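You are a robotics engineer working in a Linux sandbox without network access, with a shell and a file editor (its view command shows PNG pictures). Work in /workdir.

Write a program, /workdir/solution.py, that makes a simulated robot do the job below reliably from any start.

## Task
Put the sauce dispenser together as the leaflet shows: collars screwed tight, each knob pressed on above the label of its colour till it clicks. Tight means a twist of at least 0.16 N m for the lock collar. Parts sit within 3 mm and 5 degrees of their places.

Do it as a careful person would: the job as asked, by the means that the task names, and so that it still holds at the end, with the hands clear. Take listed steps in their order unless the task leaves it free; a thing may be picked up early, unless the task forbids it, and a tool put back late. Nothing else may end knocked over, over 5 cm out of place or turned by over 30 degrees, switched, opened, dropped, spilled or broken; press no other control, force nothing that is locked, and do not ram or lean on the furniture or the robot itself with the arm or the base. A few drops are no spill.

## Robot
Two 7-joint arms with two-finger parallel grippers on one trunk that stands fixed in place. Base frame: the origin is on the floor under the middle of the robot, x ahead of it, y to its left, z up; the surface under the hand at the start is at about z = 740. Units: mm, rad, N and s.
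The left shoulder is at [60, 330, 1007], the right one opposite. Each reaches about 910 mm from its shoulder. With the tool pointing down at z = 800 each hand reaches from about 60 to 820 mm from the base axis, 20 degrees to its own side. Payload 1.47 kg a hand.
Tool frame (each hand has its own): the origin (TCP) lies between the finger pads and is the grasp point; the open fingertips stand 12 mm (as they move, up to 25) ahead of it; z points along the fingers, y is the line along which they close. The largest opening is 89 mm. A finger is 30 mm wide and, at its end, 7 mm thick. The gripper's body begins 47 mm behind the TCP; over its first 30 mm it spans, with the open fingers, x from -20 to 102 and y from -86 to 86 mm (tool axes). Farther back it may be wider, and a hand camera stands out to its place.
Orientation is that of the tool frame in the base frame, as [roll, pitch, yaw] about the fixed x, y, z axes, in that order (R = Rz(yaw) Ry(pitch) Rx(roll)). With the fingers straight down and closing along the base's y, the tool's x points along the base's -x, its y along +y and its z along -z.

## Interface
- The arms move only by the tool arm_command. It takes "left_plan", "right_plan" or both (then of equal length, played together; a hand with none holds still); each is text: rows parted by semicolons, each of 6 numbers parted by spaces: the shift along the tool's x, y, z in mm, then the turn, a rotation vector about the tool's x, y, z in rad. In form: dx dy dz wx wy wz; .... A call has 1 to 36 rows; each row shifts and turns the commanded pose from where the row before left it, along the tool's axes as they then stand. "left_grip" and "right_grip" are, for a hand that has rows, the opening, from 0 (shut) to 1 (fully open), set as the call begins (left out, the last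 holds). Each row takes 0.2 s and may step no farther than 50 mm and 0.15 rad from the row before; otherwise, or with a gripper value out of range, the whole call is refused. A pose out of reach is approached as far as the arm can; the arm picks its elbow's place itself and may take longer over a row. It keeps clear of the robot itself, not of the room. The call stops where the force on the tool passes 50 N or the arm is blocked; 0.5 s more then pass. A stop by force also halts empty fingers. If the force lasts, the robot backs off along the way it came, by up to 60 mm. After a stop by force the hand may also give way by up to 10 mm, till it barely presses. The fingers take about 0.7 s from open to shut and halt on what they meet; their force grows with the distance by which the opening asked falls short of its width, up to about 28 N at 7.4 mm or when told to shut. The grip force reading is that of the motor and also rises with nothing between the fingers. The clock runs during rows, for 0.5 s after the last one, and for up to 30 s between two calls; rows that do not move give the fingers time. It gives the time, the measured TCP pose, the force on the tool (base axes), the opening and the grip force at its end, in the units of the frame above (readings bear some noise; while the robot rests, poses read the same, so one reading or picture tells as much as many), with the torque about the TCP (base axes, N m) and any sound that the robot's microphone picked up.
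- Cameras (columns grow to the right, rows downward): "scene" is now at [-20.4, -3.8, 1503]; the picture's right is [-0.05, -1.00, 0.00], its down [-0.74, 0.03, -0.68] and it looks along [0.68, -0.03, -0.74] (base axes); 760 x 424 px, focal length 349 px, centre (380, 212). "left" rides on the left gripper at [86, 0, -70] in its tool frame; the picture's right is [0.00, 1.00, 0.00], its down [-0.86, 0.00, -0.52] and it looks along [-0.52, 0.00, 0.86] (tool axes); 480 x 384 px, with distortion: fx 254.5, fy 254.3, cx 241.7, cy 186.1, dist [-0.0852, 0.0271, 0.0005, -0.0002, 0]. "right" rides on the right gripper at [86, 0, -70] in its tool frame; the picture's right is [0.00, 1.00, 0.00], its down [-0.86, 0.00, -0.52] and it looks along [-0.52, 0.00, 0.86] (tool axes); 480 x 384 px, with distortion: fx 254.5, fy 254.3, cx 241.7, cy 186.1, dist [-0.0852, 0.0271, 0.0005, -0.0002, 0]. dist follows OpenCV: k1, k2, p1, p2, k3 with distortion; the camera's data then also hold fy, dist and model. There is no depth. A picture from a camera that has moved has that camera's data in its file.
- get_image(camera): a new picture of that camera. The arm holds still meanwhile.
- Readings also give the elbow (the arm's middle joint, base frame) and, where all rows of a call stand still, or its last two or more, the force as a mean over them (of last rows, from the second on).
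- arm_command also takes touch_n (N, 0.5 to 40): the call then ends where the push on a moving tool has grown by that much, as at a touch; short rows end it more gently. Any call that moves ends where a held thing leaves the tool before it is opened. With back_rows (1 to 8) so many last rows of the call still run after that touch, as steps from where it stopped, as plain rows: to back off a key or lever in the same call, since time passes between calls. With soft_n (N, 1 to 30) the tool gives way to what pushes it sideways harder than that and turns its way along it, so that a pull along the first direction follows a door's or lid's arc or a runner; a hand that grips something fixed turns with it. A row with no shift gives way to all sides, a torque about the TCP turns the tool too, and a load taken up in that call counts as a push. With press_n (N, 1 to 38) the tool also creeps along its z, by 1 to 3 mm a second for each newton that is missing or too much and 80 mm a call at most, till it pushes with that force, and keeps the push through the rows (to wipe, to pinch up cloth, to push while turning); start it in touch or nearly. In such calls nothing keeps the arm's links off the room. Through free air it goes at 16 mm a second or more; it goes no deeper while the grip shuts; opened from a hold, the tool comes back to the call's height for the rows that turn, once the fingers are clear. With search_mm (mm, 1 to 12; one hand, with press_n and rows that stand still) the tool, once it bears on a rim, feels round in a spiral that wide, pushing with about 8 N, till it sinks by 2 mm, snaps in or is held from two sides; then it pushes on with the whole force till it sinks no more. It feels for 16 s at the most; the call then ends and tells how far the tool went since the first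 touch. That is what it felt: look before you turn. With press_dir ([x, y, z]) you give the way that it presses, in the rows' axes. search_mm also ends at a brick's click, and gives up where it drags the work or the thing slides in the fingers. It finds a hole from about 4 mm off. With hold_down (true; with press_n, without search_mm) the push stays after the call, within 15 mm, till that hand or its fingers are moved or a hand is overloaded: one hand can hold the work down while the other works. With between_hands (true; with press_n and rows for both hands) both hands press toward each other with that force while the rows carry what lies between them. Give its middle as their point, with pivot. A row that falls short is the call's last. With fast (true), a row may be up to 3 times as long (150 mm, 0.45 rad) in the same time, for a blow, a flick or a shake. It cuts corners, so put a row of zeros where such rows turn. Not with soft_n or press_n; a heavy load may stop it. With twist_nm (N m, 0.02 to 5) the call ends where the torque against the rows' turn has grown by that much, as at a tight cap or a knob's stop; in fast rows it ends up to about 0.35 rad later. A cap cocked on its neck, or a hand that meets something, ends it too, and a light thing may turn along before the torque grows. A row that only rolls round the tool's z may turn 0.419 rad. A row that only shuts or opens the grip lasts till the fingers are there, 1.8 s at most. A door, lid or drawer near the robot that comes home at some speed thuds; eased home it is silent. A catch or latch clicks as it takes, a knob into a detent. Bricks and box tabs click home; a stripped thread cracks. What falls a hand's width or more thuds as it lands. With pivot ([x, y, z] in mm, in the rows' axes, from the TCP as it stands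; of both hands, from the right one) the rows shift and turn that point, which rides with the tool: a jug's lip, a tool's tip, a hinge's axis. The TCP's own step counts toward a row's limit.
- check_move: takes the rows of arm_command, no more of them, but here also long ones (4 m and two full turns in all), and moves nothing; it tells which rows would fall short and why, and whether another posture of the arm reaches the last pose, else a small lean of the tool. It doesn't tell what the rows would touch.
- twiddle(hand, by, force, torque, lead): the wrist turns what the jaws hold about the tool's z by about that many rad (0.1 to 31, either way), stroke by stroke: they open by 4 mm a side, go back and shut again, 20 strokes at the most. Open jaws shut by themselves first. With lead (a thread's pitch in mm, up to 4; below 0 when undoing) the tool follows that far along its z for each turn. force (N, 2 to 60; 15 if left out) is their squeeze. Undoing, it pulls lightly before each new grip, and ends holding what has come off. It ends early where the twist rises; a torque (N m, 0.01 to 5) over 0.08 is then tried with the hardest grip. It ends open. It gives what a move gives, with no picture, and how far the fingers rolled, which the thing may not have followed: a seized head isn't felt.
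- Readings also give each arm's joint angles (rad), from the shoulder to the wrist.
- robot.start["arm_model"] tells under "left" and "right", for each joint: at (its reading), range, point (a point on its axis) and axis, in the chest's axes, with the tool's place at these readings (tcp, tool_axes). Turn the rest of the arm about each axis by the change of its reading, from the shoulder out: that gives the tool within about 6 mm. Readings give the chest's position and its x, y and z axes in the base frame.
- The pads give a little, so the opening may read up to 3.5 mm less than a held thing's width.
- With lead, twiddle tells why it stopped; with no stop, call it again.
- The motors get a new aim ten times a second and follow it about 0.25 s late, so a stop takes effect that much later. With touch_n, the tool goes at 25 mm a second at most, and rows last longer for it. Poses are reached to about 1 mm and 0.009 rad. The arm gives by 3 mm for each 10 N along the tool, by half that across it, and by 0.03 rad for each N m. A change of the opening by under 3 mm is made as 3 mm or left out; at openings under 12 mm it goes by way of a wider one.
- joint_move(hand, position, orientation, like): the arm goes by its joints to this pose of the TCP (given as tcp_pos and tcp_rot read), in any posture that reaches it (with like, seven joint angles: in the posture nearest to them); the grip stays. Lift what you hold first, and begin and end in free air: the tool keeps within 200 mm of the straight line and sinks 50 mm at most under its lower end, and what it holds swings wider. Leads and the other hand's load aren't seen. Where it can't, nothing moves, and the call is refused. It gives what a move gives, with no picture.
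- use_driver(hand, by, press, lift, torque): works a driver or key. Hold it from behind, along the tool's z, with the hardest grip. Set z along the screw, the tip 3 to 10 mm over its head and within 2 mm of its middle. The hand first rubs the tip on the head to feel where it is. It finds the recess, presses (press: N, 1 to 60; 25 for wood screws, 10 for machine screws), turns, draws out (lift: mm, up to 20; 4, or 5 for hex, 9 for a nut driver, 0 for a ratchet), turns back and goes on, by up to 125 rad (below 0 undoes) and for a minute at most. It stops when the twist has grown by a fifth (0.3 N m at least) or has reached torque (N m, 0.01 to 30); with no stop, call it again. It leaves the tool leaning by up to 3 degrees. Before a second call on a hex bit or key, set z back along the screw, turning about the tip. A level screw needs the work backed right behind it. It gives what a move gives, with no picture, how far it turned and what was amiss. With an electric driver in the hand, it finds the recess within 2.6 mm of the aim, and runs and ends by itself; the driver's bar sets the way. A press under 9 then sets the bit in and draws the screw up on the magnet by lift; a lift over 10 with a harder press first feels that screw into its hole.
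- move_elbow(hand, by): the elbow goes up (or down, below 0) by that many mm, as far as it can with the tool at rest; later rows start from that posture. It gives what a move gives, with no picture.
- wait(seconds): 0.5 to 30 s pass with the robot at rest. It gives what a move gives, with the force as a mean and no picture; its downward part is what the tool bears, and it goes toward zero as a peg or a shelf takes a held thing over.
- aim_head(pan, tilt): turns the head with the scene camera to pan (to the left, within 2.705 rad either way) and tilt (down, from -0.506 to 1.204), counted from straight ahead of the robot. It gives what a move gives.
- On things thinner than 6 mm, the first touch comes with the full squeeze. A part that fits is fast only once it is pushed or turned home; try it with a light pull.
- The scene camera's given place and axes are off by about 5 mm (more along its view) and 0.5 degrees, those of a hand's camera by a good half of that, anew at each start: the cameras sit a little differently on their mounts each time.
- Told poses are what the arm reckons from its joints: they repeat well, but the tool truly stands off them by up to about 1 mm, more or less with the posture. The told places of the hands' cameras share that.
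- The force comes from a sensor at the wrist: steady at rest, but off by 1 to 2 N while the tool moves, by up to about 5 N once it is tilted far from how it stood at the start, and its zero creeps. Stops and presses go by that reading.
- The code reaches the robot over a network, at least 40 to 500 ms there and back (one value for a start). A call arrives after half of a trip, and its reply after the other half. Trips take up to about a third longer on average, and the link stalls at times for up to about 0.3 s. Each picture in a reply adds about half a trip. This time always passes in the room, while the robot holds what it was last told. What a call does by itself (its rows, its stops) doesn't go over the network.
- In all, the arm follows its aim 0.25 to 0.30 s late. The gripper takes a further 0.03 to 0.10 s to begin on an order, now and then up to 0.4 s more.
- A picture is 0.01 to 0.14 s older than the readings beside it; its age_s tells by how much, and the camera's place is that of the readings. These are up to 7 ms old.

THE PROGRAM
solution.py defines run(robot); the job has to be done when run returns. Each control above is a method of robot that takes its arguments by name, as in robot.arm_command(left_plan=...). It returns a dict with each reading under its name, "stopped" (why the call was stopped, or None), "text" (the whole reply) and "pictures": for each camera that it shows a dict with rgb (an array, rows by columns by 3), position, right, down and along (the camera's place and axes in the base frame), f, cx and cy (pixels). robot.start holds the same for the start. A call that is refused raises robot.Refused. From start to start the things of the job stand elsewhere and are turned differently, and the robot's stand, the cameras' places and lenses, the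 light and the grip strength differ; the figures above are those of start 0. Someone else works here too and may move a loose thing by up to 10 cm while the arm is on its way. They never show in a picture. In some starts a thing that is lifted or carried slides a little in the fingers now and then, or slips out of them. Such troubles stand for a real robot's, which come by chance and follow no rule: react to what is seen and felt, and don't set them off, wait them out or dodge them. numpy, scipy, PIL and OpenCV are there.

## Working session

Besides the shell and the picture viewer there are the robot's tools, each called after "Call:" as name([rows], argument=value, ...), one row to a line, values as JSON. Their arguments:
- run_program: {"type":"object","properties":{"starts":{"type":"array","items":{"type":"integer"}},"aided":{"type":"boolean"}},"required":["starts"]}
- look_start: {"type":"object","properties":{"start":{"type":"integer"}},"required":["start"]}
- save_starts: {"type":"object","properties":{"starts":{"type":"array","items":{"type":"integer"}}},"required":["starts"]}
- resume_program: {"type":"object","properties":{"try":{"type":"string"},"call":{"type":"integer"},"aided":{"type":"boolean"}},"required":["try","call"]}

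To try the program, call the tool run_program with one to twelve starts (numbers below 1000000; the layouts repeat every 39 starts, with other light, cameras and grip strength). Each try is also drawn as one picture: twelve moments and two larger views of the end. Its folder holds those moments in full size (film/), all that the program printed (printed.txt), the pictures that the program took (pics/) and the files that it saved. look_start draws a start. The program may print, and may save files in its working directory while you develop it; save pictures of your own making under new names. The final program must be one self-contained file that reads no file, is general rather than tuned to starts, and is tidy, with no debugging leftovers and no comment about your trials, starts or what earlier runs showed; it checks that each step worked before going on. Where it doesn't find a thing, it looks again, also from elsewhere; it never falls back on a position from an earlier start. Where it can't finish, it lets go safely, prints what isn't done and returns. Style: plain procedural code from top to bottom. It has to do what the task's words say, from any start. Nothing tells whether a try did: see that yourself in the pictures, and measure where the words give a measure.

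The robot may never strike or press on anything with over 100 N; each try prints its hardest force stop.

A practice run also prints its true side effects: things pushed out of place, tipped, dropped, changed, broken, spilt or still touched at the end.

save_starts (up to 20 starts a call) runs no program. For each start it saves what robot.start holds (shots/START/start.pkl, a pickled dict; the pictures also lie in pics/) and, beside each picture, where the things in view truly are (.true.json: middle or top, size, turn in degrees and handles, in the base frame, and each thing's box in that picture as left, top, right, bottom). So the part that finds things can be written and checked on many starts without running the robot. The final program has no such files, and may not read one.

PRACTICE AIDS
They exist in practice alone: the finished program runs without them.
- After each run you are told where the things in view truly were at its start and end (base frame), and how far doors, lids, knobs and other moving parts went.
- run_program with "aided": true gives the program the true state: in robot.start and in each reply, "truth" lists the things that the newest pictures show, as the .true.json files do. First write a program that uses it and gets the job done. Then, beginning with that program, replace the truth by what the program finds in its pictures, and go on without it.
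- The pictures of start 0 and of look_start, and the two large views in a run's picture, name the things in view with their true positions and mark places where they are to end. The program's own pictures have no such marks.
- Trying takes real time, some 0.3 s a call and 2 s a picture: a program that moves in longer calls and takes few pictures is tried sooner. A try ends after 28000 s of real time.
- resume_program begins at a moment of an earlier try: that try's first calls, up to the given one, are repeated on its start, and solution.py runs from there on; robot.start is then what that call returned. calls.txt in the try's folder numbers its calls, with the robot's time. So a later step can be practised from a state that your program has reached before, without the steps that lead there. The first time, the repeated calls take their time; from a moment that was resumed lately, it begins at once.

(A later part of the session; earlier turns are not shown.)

```bash
cd /workdir; ls; wc -l src/*.py tools/*
```

```text
__pycache__
pics
runs
shots
solution.py
src
start0
tools
   31 src/a_head.py
   59 src/b_geom.py
  105 src/c_models.py
  139 src/d_see.py
  282 src/e_find.py
  206 src/f_move.py
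  481 src/g_task.py
   61 tools/base0.py
    4 tools/build.sh
   52 tools/bundle.py
   16 tools/bundle_all.py
   23 tools/cam.py
   24 tools/det.py
   54 tools/dev.py
   68 tools/devtail.py
   57 tools/dims.py
   23 tools/fingers.py
   10 tools/lay.py
   19 tools/mont.py
   42 tools/survey0.py
    8 tools/sv.py
 1764 total
```

```bash
cd /workdir; cat src/a_head.py src/b_geom.py src/c_models.py src/d_see.py
```

```text
"""Assemble the two-well sauce dispenser as its leaflet shows.

Each arm builds the pump whose knob lies on its side. Parts are found and measured by matching the outlines of
simple solid models to the hand cameras' pictures. Units are mm, rad and N; poses are 4 x 4 matrices.
"""
import cv2
import numpy as np
from scipy.spatial.transform import Rotation

SIDE = {"left": 1, "right": -1}
TABLE = 740.0
STEPS = ("lid", "barrel", "ball", "spring", "plunger", "collar", "knob")

# width: the opening that the jaws read on the part. tips: heights over its foot at which the fingertips may be.
# entry: the height of its foot over the table at which it meets what it goes into. seat: that height when in place.
PARTS = {
    "lid": {"width": 11.9, "tips": (26,), "entry": 88, "seat": 81, "height": 65},
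    "barrel": {"width": 32.8, "tips": (89, 92), "entry": 90, "seat": 17, "height": 110},
    "ball": {"width": 15.5, "tips": (2, 4, 5.5), "entry": 127, "seat": 25, "height": 16},
    "spring": {"width": 23.8, "tips": (22, 26), "entry": 127, "seat": 47, "height": 40},
    "plunger": {"width": 11.9, "tips": (62, 68), "entry": 127, "seat": 87, "height": 95},
    "collar": {"width": 43.5, "tips": (2, 5, 7.5), "entry": 182, "seat": 115, "height": 17},
    "knob": {"width": 35.6, "tips": (3, 6, 8), "entry": 182, "seat": 172, "height": 23},
}

# What is known at the moment: the robot, its last reading, the cameras' mounts and where the things are.
JOB = {}


class Trouble(Exception):
    """A step did not go as planned."""


# ---------------------------------------------------------------- geometry

def frame(position, yaw=0.0):
    pose = np.eye(4)
    pose[:3, :3] = Rotation.from_euler("z", yaw).as_matrix()
    pose[:3, 3] = position
    return pose


def motion(step):
    """The pose of a shift (first three numbers) and a rotation vector (last three)."""
    pose = np.eye(4)
    pose[:3, :3] = Rotation.from_rotvec(step[3:]).as_matrix()
    pose[:3, 3] = step[:3]
    return pose


def step_between(a, b):
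    change = np.linalg.inv(a) @ b
    return np.r_[change[:3, 3], Rotation.from_matrix(change[:3, :3]).as_rotvec()]


def place(pose, points):
    return np.asarray(points, float) @ pose[:3, :3].T + pose[:3, 3]


def unit(vectors):
    return vectors / (np.linalg.norm(vectors, axis=-1, keepdims=True) + 1e-9)


def yaw_of(pose):
    return np.arctan2(pose[1, 0], pose[0, 0])


def wrap(angle, period=2 * np.pi):
    return (angle + period / 2) % period - period / 2


def distance_to(solids, points):
    """Signed distance to the nearest of some cylinders (r, z0, z1) and boxes (x0, x1, y0, y1, z0, z1)."""
    x, y, z = np.moveaxis(points, -1, 0)
    nearest = np.full(x.shape, 1e3)
    for solid in solids:
        if len(solid) == 3:
            gaps = [np.hypot(x, y) - solid[0]]
        else:
            gaps = [np.maximum(solid[0] - x, x - solid[1]), np.maximum(solid[2] - y, y - solid[3])]
        gaps = np.array(gaps + [np.maximum(solid[-2] - z, z - solid[-1])])
        outside = np.sqrt((np.maximum(gaps, 0) ** 2).sum(0))
        nearest = np.minimum(nearest, outside + np.minimum(gaps.max(0), 0))
    return nearest


def box_points(box, spacing=1e3):
    """Points all over a box; with no spacing, its corners."""
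    axes = [np.linspace(a, b, 1 + int(np.ceil(abs(b - a) / spacing))) for a, b in np.reshape(box, (3, 2))]
    return np.stack(np.meshgrid(*axes), -1).reshape(-1, 3)


# ---------------------------------------------------------------- models
# An edge is a list of rows: point, tangent, thickness. With a thickness it is the middle line of a round rod of
# that radius, and shows as the two sides of the rod. Every part has its origin under its foot and z up.

def ring(radius, z, thickness=0.0, spacing=1.5):
    a = np.linspace(0, 2 * np.pi, max(16, int(2 * np.pi * radius / spacing)), endpoint=False)
    flat = np.zeros_like(a)
    return np.c_[radius * np.cos(a), radius * np.sin(a), flat + z, -np.sin(a), np.cos(a), flat, flat + thickness]


def line(a, b, thickness=0.0, spacing=2.0):
    a, b = np.array(a, float), np.array(b, float)
    count = max(2, int(np.linalg.norm(b - a) / spacing))
    points = a + (b - a) * ((np.arange(count) + 0.5) / count)[:, None]
    return np.c_[points, np.tile(np.r_[unit(b - a), thickness], (count, 1))]


def rectangle(x0, x1, y0, y1, z, corner=1.0, thickness=0.0, spacing=2.0):
    sides = [line((x0 + corner, y, z), (x1 - corner, y, z), thickness, spacing) for y in (y0, y1)]
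    ends = [line((x, y0 + corner, z), (x, y1 - corner, z), thickness, spacing) for x in (x0, x1)]
    return np.vstack(sides + ends)


def rod(radius, z0, z1, spacing=2.0):
    return line((0, 0, z0), (0, 0, z1), radius, spacing)


def model(edges, solids):
    return {"edges": np.vstack(edges), "solids": solids}


MODELS = {
    "body": model([rectangle(3.1, 118.4, -67.7, 67.7, 86.2, 12, 1.5, 4),
                   rectangle(-118.4, -3.1, -67.7, 67.7, 86.2, 12, 1.5, 4)], [(-120, 120, -70, 70, 0, 84)]),
    "tray": model([rectangle(-109.4, 109.4, -139.4, 139.4, 8.5, 14, 0, 5)], []),
    "lid": model([rectangle(-58.2, 58.2, -70.1, 70.1, 9, 3, 0, 3), ring(17, 9),
                  rectangle(21.5, 25.5, -20, 20, 20), rectangle(-25.5, -21.5, -20, 20, 20),
                  line((0, -52, 12), (0, -52, 48), 5.5)],
                 [(-58, 58, -70, 70, 0, 9), (21.5, 25.5, -20, 20, 9, 20), (-25.5, -21.5, -20, 20, 9, 20)]),
    "barrel": model([ring(16.6, 110), ring(13.2, 110), rod(16.4, 80, 108), rod(16.4, 2, 70), ring(16.4, 0),
                     rectangle(-20, 20, -20, 20, 77), rectangle(-20, 20, -20, 20, 73)],
                    [(16.2, 0, 110), (-20, 20, -20, 20, 73, 77)]),
    "ball": model([ring(0, 8, 7.8)], []),
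    "spring": model([ring(10.9, 38.5, 1.1), ring(10.9, 1.5, 1.1), rod(12, 2, 38)], [(10, 0, 38)]),
    "plunger": model([ring(12.5, 0), ring(12.5, 12), rod(12.5, 0, 12), rod(5.9, 13, 93), ring(5, 95)],
                     [(12.5, 0, 12), (5.9, 12, 94)]),
    "collar": model([ring(22, 0.5), ring(22, 17), rod(22, 0, 17), ring(6.5, 17)], [(22, 0.5, 17)]),
    "knob": model([ring(17.8, 0), rod(17.8, 0, 17), ring(12.5, 17, 5.3)], [(17.8, 0, 17), (12.5, 17, 22.3)]),
    "spout": model([line((0, -52, 12), (0, -52, 48), 5.5), line((0, -62, 58.5), (0, -86, 58.5), 5.5),
                    line((0, -62, 58.5), (0, -86, 58.5), 3.4)], []),
    "stem": model([rod(5.9, 48, 93), ring(5, 95)], [(5.9, 12, 94)]),
}

# What the hand has to keep clear of, where that is more than the model's solids.
HULLS = {
    "body": [(-121, 121, -71, 71, 0, 88)],
    "tray": [(-110, -105, -140, 140, 0, 9), (105, 110, -140, 140, 0, 9),
             (-110, 110, -140, -135, 0, 9), (-110, 110, 135, 140, 0, 9)],
    "lid": MODELS["lid"]["solids"] + [(-6, 6, -98, -46, 0, 65)],
    "barrel": [(17, 0, 110), (-20, 20, -20, 20, 0, 77)],
    "ball": [(8, 0, 16)],
    "spring": [(12, 0, 40)],
    "knob": [(18, 0, 23)],
}
TRAY_FLOOR = 4.0
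# The holder rings on a tray: how far inward and how far ahead of its middle, radius and height.
HOLDERS = {"barrel": (71, 90, 21, 26), "plunger": (71, 15, 17, 14), "ball": (30, -105, 8, 8)}


def fingertip(width):
    """How far the fingertips stand ahead of the TCP at an opening."""
    return np.sqrt(55 ** 2 - (width / 2 - 9) ** 2) - 30.04


def hand_boxes(width):
    """The gripper as boxes in the tool frame: first the fingers, then links, body, camera and wrist."""
    half, tip = width / 2, fingertip(width)
    elbow_y, elbow_z = np.interp(width, (0, 26, 53, 89), (52, 66, 76, 89)), tip - 59 - 0.15 * width
    finger = [(-16, 16, half, half + 7, tip - 43, tip), (-8, 8, half + 7, half + 13, tip - 45, tip - 10)]
    links = [(-15, 15, half + 6, half + 24, tip - 65, tip - 36), (-9, 9, half + 20, elbow_y, -75, elbow_z + 6)]
    mirrored = [(x0, x1, -y1, -y0, z0, z1) for x0, x1, y0, y1, z0, z1 in finger + links]
    rest = [(-24, 24, -55, 55, -80, -47), (-40, 40, -52, 52, -170, -80), (40, 113, -18, 18, -105, -62)]
    return finger + mirrored[:2] + links + mirrored[2:] + rest


def hand_points(width):
    boxes = hand_boxes(width)
    return [np.vstack([box_points(box, spacing) for box in part])
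            for part, spacing in ((boxes[:4], 7), (boxes[4:], 15))]


FINGER_EDGES = [((14.3, 2.5, -0.6), (14.3, 6.0, -0.6)), ((11, 0.2, -2.2), (-11, 0.2, -2.2)),
                ((-14.2, 0.2, -5), (-14.2, 0.2, -34)), ((16.1, 7.1, -3), (16.1, 7.1, -9)),
                ((8.1, 14.1, -14), (8.1, 14.1, -29)), ((-15.2, 3.5, -41), (-15.2, 6, -41))]


def finger_model(width):
    edges = []
    for side in (1, -1):
        for ends in FINGER_EDGES:
            a, b = (np.array(ends) + (0, width / 2, fingertip(width))) * (1, side, 1)
            edges.append(line(a, b, spacing=1.0))
    return model(edges, [])


# ---------------------------------------------------------------- measuring in pictures

def project(view, points):
    """Pixels of points given in the base frame."""
    local = place(view["to_camera"], points)
    depth = np.maximum(local[..., 2], 1.0)
    x, y = np.clip(local[..., 0] / depth, -3, 3), np.clip(local[..., 1] / depth, -3, 3)
    k1, k2, p1, p2, k3 = view["dist"]
    r2 = x * x + y * y
    gain = 1 + r2 * (k1 + r2 * (k2 + r2 * k3))
    u = x * gain + 2 * p1 * x * y + p2 * (r2 + 2 * x * x)
    v = y * gain + p1 * (r2 + 2 * y * y) + 2 * p2 * x * y
    return np.stack([view["f"] * u + view["cx"], view["fy"] * v + view["cy"]], -1)


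def sample(image, pixels, method=cv2.INTER_LINEAR):
    grid = pixels.astype(np.float32).reshape(len(pixels), -1, 2)
    values = cv2.remap(image, grid[..., 0], grid[..., 1], method, borderMode=cv2.BORDER_CONSTANT)
    return values.reshape(pixels.shape[:-1] + image.shape[2:])


def blurred(values, sigma):
    return cv2.GaussianBlur(values.astype(np.float32), (0, 0), sigma)


def make_view(picture, tool, width, mount):
    """A picture with its camera's place, and a mask of where the gripper does not hide the scene."""
    camera = tool @ mount
    view = {key: picture[key] for key in ("f", "fy", "cx", "cy", "dist", "rgb")}
    view.update(smooth=blurred(picture["rgb"], 0.6), tool=tool, eye=camera[:3, 3], to_camera=np.linalg.inv(camera))
    clear = np.zeros(picture["rgb"].shape[:2], np.uint8)
    clear[3:-18, 3:-3] = 1
    for box in hand_boxes(width)[:8]:
        pixels = project(view, place(tool, box_points(box, 15)))
        cv2.fillConvexPoly(clear, cv2.convexHull(np.round(pixels).astype(np.int32)), 0)
    view["clear"] = cv2.erode(clear, None)
    return view


def shows(view, points):
    return sample(view["clear"], project(view, points), cv2.INTER_NEAREST) > 0


def outline(shape, pose, view, others=()):
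    """The visible edges of a model: points and tangents in the base frame."""
    edges = shape["edges"]
    eye = place(np.linalg.inv(pose), view["eye"])
    across = np.cross(edges[:, 3:6], eye - edges[:, :3])
    reach = np.linalg.norm(across, axis=1, keepdims=True) + 1e-6
    sine = np.minimum(edges[:, 6:] / reach, 0.99)
    towards = np.cross(across, edges[:, 3:6]) / reach
    middle = edges[:, :3] + towards * edges[:, 6:] * sine
    offset = across / reach * edges[:, 6:] * np.sqrt(1 - sine ** 2)
    rods = edges[:, 6] > 0
    points = np.vstack([middle + offset, (middle - offset)[rods]])
    tangents = np.vstack([edges[:, 3:6], edges[rods, 3:6]])
    rays = unit(eye - points)
    keep = np.linalg.norm(np.cross(tangents, rays), axis=1) > 0.15
    along = points[:, None] + rays[:, None] * (np.arange(1, 26) ** 1.5)[:, None]
    keep &= distance_to(shape["solids"], along).min(1) > -0.3
    for other_solids, other_pose in list(others) + ([view["load"]] if "load" in view else []):
        keep &= distance_to(other_solids, place(np.linalg.inv(other_pose) @ pose, along)).min(1) > -0.3
    points, tangents = place(pose, points[keep]), tangents[keep] @ pose[:3, :3].T
    if len(points):
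        keep = shows(view, points)
        points, tangents = points[keep], tangents[keep]
    return points, tangents


def edge_matches(shape, pose, pivot, view, span, others=()):
    """For each outline point: how its pixel moves with steps of a pivot frame, and the picture's edges across it.

    The edges come as offsets in pixels and strengths from 0 to 1.
    """
    points, tangents = outline(shape, pose, view, others)
    if len(points) == 0:
        return np.zeros((0, 6)), np.zeros((0, 5)), np.zeros((0, 5))
    pixels = project(view, points)
    along = unit(project(view, points + 0.05 * tangents) - pixels)
    normal = along[:, ::-1] * (1, -1)
    slopes = np.stack([((project(view, points + 0.05 * axis) - pixels) * normal).sum(1) / 0.05
                       for axis in np.eye(3)], 1)
    jacobian = np.hstack([slopes @ pivot[:3, :3], np.cross(points - pivot[:3, 3], slopes) @ pivot[:3, :3]])
    offsets = np.arange(-span - 1.5, span + 1.6, 0.5)
    across = pixels[:, None] + normal[:, None] * offsets[:, None]
    before, here, after = (sample(view["smooth"], across + along[:, None] * d, cv2.INTER_CUBIC) for d in (-1, 0, 1))
    mean = (before + here + after) / 3
    rise = np.linalg.norm(mean[:, 2:] - mean[:, :-2], axis=2)
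    drift = np.linalg.norm(after - before, axis=2)[:, 2:-2] / 2
    low, mid, high = rise[:, :-2], rise[:, 1:-1], rise[:, 2:]
    peak = (mid > low) & (mid >= high) & (sample(view["clear"], across[:, 2:-2], cv2.INTER_NEAREST) > 0)
    strength = peak * mid ** 2 / (mid ** 2 + 6 * drift ** 2 + 7.0 ** 2)
    place_of = offsets[2:-2] + 0.25 * (high - low) / np.maximum(2 * mid - low - high, 1e-6) * peak
    best = np.argsort(-strength, 1)[:, :5]
    return jacobian, np.take_along_axis(place_of, best, 1), np.take_along_axis(strength, best, 1)


def agreement(matches, steps, blur):
    """For each pose step, the summed strength of the edges that the outline then lies on."""
    jacobian, offsets, strengths = matches
    misses = offsets - (steps @ jacobian.T)[..., None]
    return (strengths * np.exp(-0.5 * (misses / blur) ** 2)).max(-1).sum(-1)


def fit(shape, start, views, spread, span=6, others=(), pivot=None):
    """Refine a pose, which may be off by about `spread` in each of the six steps along the pivot's (or its own) axes.

    Returns the pose and the share of its visible outline that lies on edges of the pictures.
    """
    spread = np.maximum(np.array(spread, float), 1e-5)
    random = np.random.default_rng(0)
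    first = pivot = start if pivot is None else pivot
    inner = np.linalg.inv(pivot) @ start
    for search in (True, False, False):
        found = [edge_matches(shape, pivot @ inner, pivot, view, span if search else 3, others) for view in views]
        matches = jacobian, offsets, strengths = [np.vstack(part) for part in zip(*found)]
        if len(jacobian) < 12:
            return start, 0.0
        step = np.zeros(6)
        if search:
            few = [part[::1 + len(jacobian) // 300] for part in matches]
            scatter = spread
            for blur in (span / 4 + 0.5, span / 6 + 0.6, span / 10 + 0.7, 0.9):
                steps = np.vstack([step, step + scatter * random.standard_normal((250, 6))])
                merit = agreement(few, steps, blur) / len(few[0]) - 0.006 * ((steps / spread) ** 2).sum(1)
                elite = steps[np.argsort(-merit)[:12]]
                step, scatter = elite[0], np.sqrt(((elite - elite[0]) ** 2).mean(0))
        so_far = step_between(first, pivot)
        for blur in (1.0, 0.9, 0.8, 0.7, 0.6, 0.6):
            misses = offsets - (jacobian @ step)[:, None]
            weights = strengths * np.exp(-0.5 * (misses / blur) ** 2)
            weights /= weights.sum(1, keepdims=True) + 0.3
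            normal = (jacobian.T * weights.sum(1)) @ jacobian + np.diag(spread ** -2)
            pull = jacobian.T @ (weights * misses).sum(1) - (so_far + step) / spread ** 2
            step = step + np.linalg.solve(normal, pull)
        pivot = pivot @ motion(step)
    return pivot @ inner, float(agreement(matches, step, 0.8)) / len(jacobian)
```

```bash
cd /workdir; cat src/e_find.py src/f_move.py
```

```text
# ---------------------------------------------------------------- finding things in many pictures

CELL = 2.0
AREA = (330, 900, -620, 620)
LEVELS = {"barrel": (111,), "spring": (39,), "plunger": (11, 95), "collar": (17,)}


def calibrate(pictures, width):
    """The camera's true place on the gripper, from where the fingers show in its pictures."""
    nominal = motion([86, 0, -70, 0, -0.5435, 0]) @ frame((0, 0, 0), np.pi / 2)
    views = [make_view(picture, np.eye(4), width, nominal) for picture in pictures]
    for view in views:
        view["clear"][:] = 1
    pose, quality = fit(finger_model(width), np.eye(4), views, [3, 3, 3, 0.004, 0.004, 0.004], span=20)
    return np.linalg.inv(pose) @ nominal, quality


def grid(area, z):
    x, y = np.meshgrid(np.arange(area[0], area[1], CELL), np.arange(area[2], area[3], CELL), indexing="ij")
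    return np.stack([x, y, np.full_like(x, z)], -1)


def view_weight(view, points):
    """How well a view shows points: best from straight above, not at all where they are hidden."""
    return cv2.erode(shows(view, points).astype(np.uint8), None) * unit(view["eye"] - points)[..., 2] ** 4


def level_mean(views, images, points):
    """The mean of one image for each view, laid on the points of a level."""
    weights = [view_weight(view, points) for view in views]
    total = sum(weight * sample(image, project(view, points)) for view, image, weight in zip(views, images, weights))
    return (total / (sum(weights) + 0.15)).astype(np.float32)


def level_edges(views, points):
    """The mean edge direction, as a doubled angle, of the views laid on the points of a level."""
    edges, cover = 0j, 0.2
    for view in views:
        flat, weight = sample(view["smooth"], project(view, points)), view_weight(view, points)
        slope = cv2.Sobel(flat, -1, 0, 1, scale=0.125) + 1j * cv2.Sobel(flat, -1, 1, 0, scale=0.125)
        doubled = (slope ** 2).sum(-1)
        edges, cover = edges + weight * doubled / (np.abs(doubled) + 8.0 ** 2), cover + weight
    return edges / cover


def template(shape, pose, z):
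    """The model's edges near one level as seen from above, as a filter for that level's edges."""
    edges = shape["edges"]
    points, tangents = place(pose, edges[:, :3]), edges[:, 3:6] @ pose[:3, :3].T
    keep = (np.abs(points[:, 2] - z) < 6.5) & (np.abs(tangents[:, 2]) < 0.5)
    normal = 1j * (tangents[keep, 0] + 1j * tangents[keep, 1])
    spots = points[keep, 0] + 1j * points[keep, 1]
    spots = np.r_[spots + normal * edges[keep, 6], spots - normal * edges[keep, 6]] / CELL
    size = int(np.abs(spots).max()) + 2
    kernel = np.zeros((2 * size + 1, 2 * size + 1), complex)
    cells = np.round(spots.real).astype(int) + size, np.round(spots.imag).astype(int) + size
    np.add.at(kernel, cells, np.tile(normal ** 2, 2) / len(spots))
    return kernel


def peaks(responses, area, poses, count):
    """The strongest local maxima of response maps, one map for each of some poses at the origin."""
    best, which = np.max(responses, 0), np.argmax(responses, 0)
    cells = np.argwhere((best == cv2.dilate(best, np.ones((9, 9), np.uint8))) & (best > 0.05))
    cells = cells[np.argsort(-best[tuple(cells.T)])[:count]]
    return [(frame((area[0] + CELL * i, area[2] + CELL * j, 0)) @ poses[which[i, j]], float(best[i, j]))
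            for i, j in cells]


def edge_peaks(shape, views, area, poses, levels, count):
    """Where a model, in one of some poses at the origin, matches the edges on some levels best."""
    responses = np.zeros((len(poses),) + grid(area, 0).shape[:2], np.float32)
    for z in levels:
        edges = level_edges(views, grid(area, z))
        real, imag = blurred(edges.real, 0.6), blurred(edges.imag, 0.6)
        for response, pose in zip(responses, poses):
            kernel = template(shape, pose, z)
            response += cv2.filter2D(real, -1, kernel.real, borderType=cv2.BORDER_CONSTANT)
            response += cv2.filter2D(imag, -1, kernel.imag, borderType=cv2.BORDER_CONSTANT)
    return [pose for pose, _ in peaks(responses, area, poses, count)]


def patch_peaks(views, images, area, foot, level, radius, count):
    """Where the images are high on a disc and low round it."""
    distance = CELL * np.hypot(*np.mgrid[-16:17, -16:17])
    inside, around = distance < radius - 1.5, (distance > radius + 3) & (distance < radius + 10)
    mean = level_mean(views, images, grid(area, foot + level))
    response = cv2.filter2D(mean, -1, inside / inside.sum() - around / around.sum())
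    return peaks([response], area, [frame((0, 0, foot))], count)


def mottling(view):
    """How much fine detail other than straight edges there is about each pixel, as on a mirror ball."""
    light = blurred(np.log(view["rgb"].mean(-1) + 30), 0.8)
    xx, yy, xy = (cv2.Sobel(light, -1, *order) for order in ((2, 0), (0, 2), (1, 1)))
    detail = blurred(np.abs(np.abs(xx + yy) / 2 - np.hypot((xx - yy) / 2, xy)), 1.2)
    return np.log(np.maximum(detail / np.median(detail), 1))


def tint(view, colour):
    """How red or how yellow each pixel is, from 0 to about 0.7."""
    red, green, blue = np.moveaxis(view["smooth"], -1, 0)
    lead = red - green - np.abs(green - blue) if colour == "red" else green - blue - 0.7 * np.abs(red - green)
    return np.maximum(lead / (red + 25), 0)


def best_views(views, point, count=4):
    """The few views that see a point best."""
    cross = point + np.array([[0, 0, 0], [12, 0, 0], [-12, 0, 0], [0, 12, 0], [0, -12, 0]])
    merit = [shows(view, cross).mean() / np.sum((view["eye"] - point) ** 2) for view in views]
    return [views[i] for i in np.argsort(merit)[::-1][:count] if merit[i] > 0]


def find_flat(kind, views, area, foot, level):
    """The best match of a big level outline that may be turned any way: its pose and quality."""
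    shape = MODELS[kind]
    poses = [frame((0, 0, foot), yaw) for yaw in np.arange(0, np.pi, 0.035)]
    found = [fit(shape, pose, views, [2, 2, 0.5, 0, 0, 0.02], span=4)
             for pose in edge_peaks(shape, views, area, poses, [foot + level], 2)]
    pose, quality = max(found, key=lambda match: match[1], default=(None, 0.0))
    if kind == "lid" and pose is not None:
        ways = [pose, pose @ frame((0, 0, 0), np.pi)]
        pose = max(ways, key=lambda way: fit(MODELS["spout"], way, views, [0.5, 0.5, 0.5, 0, 0, 0], span=3)[1])
    return pose, quality


def find_clutter(views):
    """For each cell of the table, how far off the nearest big coloured thing is: a tub or basket, not a part."""
    coloured = [(np.ptp(view["smooth"], axis=-1) > 0.38 * view["smooth"].max(-1)).astype(np.float32) for view in views]
    disc = cv2.getStructuringElement(cv2.MORPH_ELLIPSE, (27, 27))
    taken = 0
    for z, least in ((10, 1), (40, 2), (80, 2), (120, 2)):
        points = grid(AREA, TABLE + z)
        seen = [shows(view, points) for view in views]
        votes = sum(ok * sample(image, project(view, points)) for view, image, ok in zip(views, coloured, seen))
        solid = ((sum(seen) >= least) & (votes > 0.8 * sum(seen))).astype(np.uint8)
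        taken = taken | cv2.morphologyEx(cv2.morphologyEx(solid, cv2.MORPH_CLOSE, None), cv2.MORPH_OPEN, disc)
    return CELL * cv2.distanceTransform(1 - taken, cv2.DIST_L2, 5)


def clutter_gap(points):
    cells = (points[..., 1::-1] - (AREA[2], AREA[0])) / CELL
    return sample(JOB["clutter"], np.clip(cells, 0, np.array(JOB["clutter"].shape[::-1]) - 1))


def read_labels(views, body):
    """The body's pose with its labels on its -y side, the x of each colour's well, and how plain that was."""
    tints = {colour: [tint(view, colour) for view in views] for colour in ("red", "yellow")}
    readings = []
    for turn in (0, np.pi):
        pose = body @ frame((0, 0, 0), turn)
        for red_x in (-60, 60):
            wells, seen = {"red": red_x, "yellow": -red_x}, []
            for colour, x in wells.items():
                points = place(pose, box_points((x - 36, x + 36, -69, -69, 32, 58), 4))
                facing = [unit(view["eye"] - points) @ -pose[:3, 1] for view in views]
                weights = [shows(view, points) * np.maximum(f - 0.1, 0) for view, f in zip(views, facing)]
                total = sum(weight @ sample(image, project(view, points))
                            for view, image, weight in zip(views, tints[colour], weights))
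                seen.append(total / (np.sum(weights) + 5))
            readings.append((sum(seen), pose, wells))
    readings.sort(key=lambda reading: -reading[0])
    return readings[0][1], readings[0][2], readings[0][0] - readings[1][0]


def holder_pose(hand, kind):
    inward, ahead = HOLDERS[kind][:2]
    return JOB["things"][hand, "tray"] @ frame((SIDE[hand] * inward, ahead, 0))


def floor_under(point):
    """The height of the table or of a tray's floor at a point."""
    trays = [JOB["things"][hand, "tray"] for hand in SIDE]
    on_tray = any((np.abs(place(np.linalg.inv(tray), point)[:2]) < (107, 137)).all() for tray in trays)
    return TABLE + TRAY_FLOOR * on_tray


def is_free(point, own):
    """Whether a part could stand here, with all other things where they are."""
    low = np.array([[point[0], point[1], TABLE + 1]])
    for key, pose in JOB["things"].items():
        if key != own and key[1] != "tray" and pose[2, 3] < TABLE + 10:
            solids = MODELS["lid"]["solids"] if key[1] == "lid" else hull_of(key[1])
            if distance_to(solids, place(np.linalg.inv(pose), low) * (1, 1, 0) + (0, 0, 6))[0] < 4:
                return False
    return clutter_gap(low)[0] > 3 and place(np.linalg.inv(station()), low)[0, 0] < 160


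def station():
    """The frame midway between the trays, with x toward the leaflet behind them."""
    return frame(np.mean([JOB["things"][hand, "tray"][:3, 3] for hand in SIDE], 0))


def hull_of(kind):
    return HULLS.get(kind, MODELS[kind]["solids"])


def on_floor(pose):
    return frame((pose[0, 3], pose[1, 3], floor_under(pose[:3, 3])), yaw_of(pose))


def ball_candidates(hand, views, area):
    """A tray's corners and rings look mottled too; the ball's own ring is tried after any clear find."""
    lookalikes = [(holder_pose(h, kind)[:2, 3], HOLDERS[kind][2] + 3) for h in SIDE for kind in HOLDERS]
    lookalikes += [(corner[:2], 5) for h in SIDE
                   for corner in place(JOB["things"][h, "tray"], box_points((-103.5, 103.5, -133, 133, 0, 0)))]
    found = [(on_floor(pose), merit / 4)
             for pose, merit in patch_peaks(views, [mottling(view) for view in views], area, TABLE + 2, 8, 8, 60)
             if all(np.linalg.norm(pose[:2, 3] - spot) > radius for spot, radius in lookalikes)]
    return found + [(holder_pose(hand, "ball") @ frame((0, 0, TRAY_FLOOR + 2)), 0.31)]


def standing_candidates(hand, kind, views, area):
    """Poses at which a part seems to stand upright, each with a merit; over 0.35 is a likely one."""
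    shape = MODELS[kind]
    if kind == "lid":
        pose, quality = find_flat(kind, views, area, TABLE + 2, 9)
        return [] if pose is None else [(on_floor(pose), quality)]
    if kind == "ball":
        return ball_candidates(hand, views, area)
    if kind == "knob":
        images = [tint(view, JOB["colour"][hand]) for view in views]
        starts = [pose for pose, merit in patch_peaks(views, images, area, TABLE + 2, 17, 18, 6) if merit > 0.2]
    else:
        starts = edge_peaks(shape, views, area, [frame((0, 0, TABLE + 2))], np.add(LEVELS[kind], TABLE + 2), 8)
    found = []
    for start in starts:
        near = best_views(views, place(start, (0, 0, 15)))
        if near and is_free(start[:3, 3], (hand, kind)):
            turns = np.arange(4) * np.pi / 8 if kind == "barrel" else [0]
            spread = [2, 2, 0.5, 0, 0, 0.15 if kind == "barrel" else 0]
            matches = [fit(shape, on_floor(start) @ frame((0, 0, 0), turn), near, spread, span=4) for turn in turns]
            pose, quality = max(matches, key=lambda match: match[1])
            found.append((on_floor(pose), quality))
    return found


def find_part(hand, kind, views, area):
    """The likeliest pose of a loose part that no close look has ruled out, or None."""
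    found = [(pose, merit) for pose, merit in standing_candidates(hand, kind, views, area)
             if is_free(pose[:3, 3], (hand, kind))
             and all(np.linalg.norm(pose[:2, 3] - spot) > 8 for spot in JOB["ruled out"].get((hand, kind), ()))]
    pose, merit = max(found, key=lambda match: match[1], default=(None, 0.0))
    return pose if merit > (0.2 if kind == "ball" else 0.33) else None


def knob_colours(views):
    """Which hand's side each knob lies on."""
    where = {}
    for colour in ("red", "yellow"):
        images = [tint(view, colour) for view in views]
        spots = [pose for pose, merit in patch_peaks(views, images, AREA, TABLE + 2, 17, 18, 8)
                 if merit > 0.2 and is_free(pose[:3, 3], None)]
        where[colour] = spots[0][1, 3] if spots else station()[1, 3]
    return dict(zip(SIDE, sorted(where, key=where.get, reverse=True)))


def find_everything(views):
    """Fill in where the body, the trays and all parts are. Returns the names of what was not found."""
    things, both = JOB["things"], views["left"] + views["right"]
    things.clear()
    JOB["clutter"] = find_clutter(both)
    body, quality = find_flat("body", both, (400, 860, -300, 300), TABLE, 88)
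    if quality < 0.3:
        return ["the dispenser"]
    things["", "body"] = frame((body[0, 3], body[1, 3], TABLE), yaw_of(body))
    for hand, side in SIDE.items():
        area = AREA[:2] + tuple(sorted((body[1, 3], 620 * side)))
        tray, quality = find_flat("tray", views[hand], area, TABLE, 9)
        if quality < 0.25:
            return ["the %s tray" % hand]
        things[hand, "tray"] = frame((tray[0, 3], tray[1, 3], TABLE), wrap(yaw_of(tray) + np.pi / 2, np.pi) - np.pi / 2)
    JOB["colour"] = knob_colours(both)
    for kind in ("lid", "barrel", "knob", "collar", "spring", "plunger", "ball"):
        for hand, side in SIDE.items():
            area = AREA[:2] + tuple(sorted((station()[1, 3] - 20 * side, 620 * side)))
            pose = find_part(hand, kind, views[hand], area)
            if pose is not None:
                things[hand, kind] = pose
    return []


# ---------------------------------------------------------------- moving

POINTING_DOWN = np.diag([1.0, -1.0, -1.0, 1.0])
MOST_TWIST = 2.85
CLUTTER_TOP = TABLE + 150


def command(name, **arguments):
    JOB["reading"] = getattr(JOB["robot"], name)(**arguments)
    return JOB["reading"]


def reading(hand, name):
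    return JOB["reading"]["%s_%s" % (hand, name)]


def tool_of(hand):
    pose = frame(reading(hand, "tcp_pos"))
    pose[:3, :3] = Rotation.from_euler("xyz", reading(hand, "tcp_rot")).as_matrix()
    return pose


def tool_pose(position, heading, lean=0.0, roll=0.0):
    """Fingers down, the camera on the side of `heading`; a lean swings the fingers toward that side."""
    pose = frame(position)
    pose[:3, :3] = Rotation.from_euler("ZYX", [heading, -lean, roll]).as_matrix()
    return pose @ POINTING_DOWN


def camera_pose(position, heading, lean):
    """The tool pose that puts the hand's camera at a position."""
    return tool_pose(position, heading, lean) @ frame((-86, 0, 70))


def shoulder(hand):
    return np.array([60.0, 330.0 * SIDE[hand], 1007.0])


def bearing(hand, point):
    return np.arctan2(point[1] - shoulder(hand)[1], point[0] - shoulder(hand)[0])


def pose_numbers(hand, pose):
    """Position, heading, lean and roll; the heading lies within half a turn of the way the arm points."""
    heading, pitch, roll = Rotation.from_matrix((pose @ POINTING_DOWN)[:3, :3]).as_euler("ZYX")
    ahead = bearing(hand, pose[:3, 3])
    return np.r_[pose[:3, 3], ahead + wrap(heading - ahead), -pitch, roll]


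def twist_of(hand, pose):
    return pose_numbers(hand, pose)[3] - bearing(hand, pose[:3, 3])


def spare_reach(hand, pose):
    """How much farther the arm could stretch at a pose; below 0 it is out of reach."""
    to_wrist = place(pose, (0, 0, -247)) - shoulder(hand)
    along = to_wrist @ pose[:3, 2]
    return 640 - np.hypot(along, np.linalg.norm(to_wrist - along * pose[:3, 2]) - 76)


def raised(pose, by):
    return frame((0, 0, by)) @ pose


def at_height(pose, z):
    return raised(pose, z - pose[2, 3])


def row_count(hand, start, goal, pace):
    change = pose_numbers(hand, goal) - pose_numbers(hand, start)
    return int(np.ceil(1.35 * max(np.linalg.norm(change[:3]) / pace, np.abs(change[3:]).sum() / 0.14, 0.5)))


def rows_between(hand, start, goal, count):
    """Rows that ease from one pose to another."""
    first, last = pose_numbers(hand, start), pose_numbers(hand, goal)
    speeds = np.minimum(np.minimum(np.arange(count) + 0.6, count - 0.4 - np.arange(count)), max(0.2 * count, 0.6))
    poses = [start] + [tool_pose(n[:3], *n[3:]) for n in first + np.outer(speeds.cumsum() / speeds.sum(), last - first)]
    return [step_between(a, b) for a, b in zip(poses, poses[1:])]


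def plan_text(rows):
    return "; ".join(" ".join("%.4f" % value for value in row) for row in rows)


def play(hand, rows, opening=None, **options):
    """Run rows on one arm, in as many calls as they need. Returns why the arm was stopped, or None."""
    if opening is not None:
        options[hand + "_grip"] = float(np.clip(opening / 88.9, 0, 1))
    for first in range(0, len(rows), 36):
        stopped = command("arm_command", **{hand + "_plan": plan_text(rows[first:first + 36])}, **options)["stopped"]
        if stopped:
            return stopped
    return None


def move(hand, *poses, pace=46, opening=None):
    """Move through some poses in free air."""
    rows, start = [], tool_of(hand)
    for goal in poses:
        rows += rows_between(hand, start, goal, row_count(hand, start, goal, pace))
        start = goal
    stopped = play(hand, rows, opening)
    miss = step_between(tool_of(hand), poses[-1])
    if stopped or np.linalg.norm(miss[:3]) > 10 or np.linalg.norm(miss[3:]) > 0.06:
        raise Trouble("the %s arm did not get where it was sent: %s" % (hand, stopped or "out of reach"))


def feel_to(hand, goal, force, step=5.0):
    """Go straight to a pose, stopping at a touch. Returns whether something was touched."""
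    change = step_between(tool_of(hand), goal)
    count = int(np.ceil(max(np.linalg.norm(change[:3]) / step, 1)))
    return bool(play(hand, [change / count] * count, touch_n=force))


def align(hand, goal, point):
    """Bring a point that rides with the tool exactly to where it is when the tool is at `goal`."""
    move(hand, goal, pace=15)
    for _ in range(3):
        tool = tool_of(hand)
        miss = (place(goal, point) - place(tool, point)) * (1, 1, 0)
        if np.linalg.norm(miss) < 0.3:
            break
        play(hand, [np.r_[0.8 * miss @ tool[:3, :3], 0, 0, 0]])


def grip(hand, opening):
    play(hand, [np.zeros(6)] * 2, opening)
    return reading(hand, "width")


def look(hand):
    picture = JOB["robot"].get_image(camera=hand)["pictures"][hand]
    return make_view(picture, tool_of(hand), reading(hand, "width"), JOB["mount"][hand])


def obstacles(skip=()):
    """Everything on the table as pairs of solids and pose."""
    found = [(hull_of(key[1]), pose) for key, pose in JOB["things"].items() if key not in skip]
    found += [([(radius, 0, height)], holder_pose(hand, kind)) for hand in SIDE
              for kind, (_, _, radius, height) in HOLDERS.items()]
    leaflet = [(165 + 32 * i, 400, -220, 220, 0, 88 * (i + 1)) for i in range(3)]
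    return found + [(leaflet, station())]


def clearance(points, things):
    """How near some points come to the things or the clutter."""
    gap = np.hypot(clutter_gap(points), np.maximum(points[:, 2] - CLUTTER_TOP, 0)).min()
    for solids, pose in things:
        gap = min(gap, distance_to(solids, place(np.linalg.inv(pose), points)).min())
    return gap


def near_to(things, point, reach):
    return [(solids, pose) for solids, pose in things
            if distance_to(solids, place(np.linalg.inv(pose), [(point[0], point[1], pose[2, 3])]))[0] < reach]


def load_points(hand, opening):
    """Points all over the gripper and what it holds, in the tool frame."""
    points = hand_points(opening)
    if hand in JOB["held"]:
        kind, held = JOB["held"][hand]
        boxes = [s if len(s) == 6 else (-s[0], s[0], -s[0], s[0], s[1], s[2]) for s in hull_of(kind)]
        points += [place(held, box_points(box, 12)) for box in boxes]
    return np.vstack(points)


def route(hand, goal, opening):
    """Poses that lead up, across at the lowest safe height, and down to a goal."""
    start = tool_of(hand)
    points = np.vstack([load_points(hand, width)[::2] for width in (reading(hand, "width"), opening)])
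    things = obstacles(skip=[(hand, JOB["held"][hand][0])] if hand in JOB["held"] else [])
    first, last = pose_numbers(hand, start), pose_numbers(hand, goal)
    count = 2 + int(np.linalg.norm(last[:2] - first[:2]) / 20 + abs(last[3] - first[3]) / 0.25)
    z = min(first[2], last[2])
    for numbers in np.linspace(first, last, count):
        pose = tool_pose(numbers[:3], *numbers[3:])
        near = near_to(things, numbers, 220)
        while z < 1120 and clearance(place(at_height(pose, z), points), near) < 14:
            z += 6
    return [at_height(start, max(z, first[2])), at_height(goal, max(z, last[2])), goal]


def in_reach(hand, poses):
    rows, start = [], tool_of(hand)
    for goal in poses:
        rows += rows_between(hand, start, goal, 4)
        start = goal
    return "every row is in reach" in JOB["robot"].check_move(**{hand + "_plan": plan_text(rows)})["text"]


def travel(hand, goal, opening=None, pace=46):
    """Go to a pose over everything that is in the way, with the other arm out of the way."""
    other = "left" if hand == "right" else "right"
    if tool_of(other)[1, 3] * SIDE[other] < 440 and goal[1, 3] * SIDE[hand] < 440:
        park(other)
    poses = route(hand, goal, reading(hand, "width") if opening is None else opening)
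    stops = [pose for pose, before in zip(poses, [tool_of(hand)] + poses) if abs(pose - before).max() > 0.02]
    move(hand, *(stops or [goal]), pace=pace, opening=opening)


def park(hand):
    travel(hand, tool_pose((400, 470 * SIDE[hand], 980), 0.0, 0.2))
```

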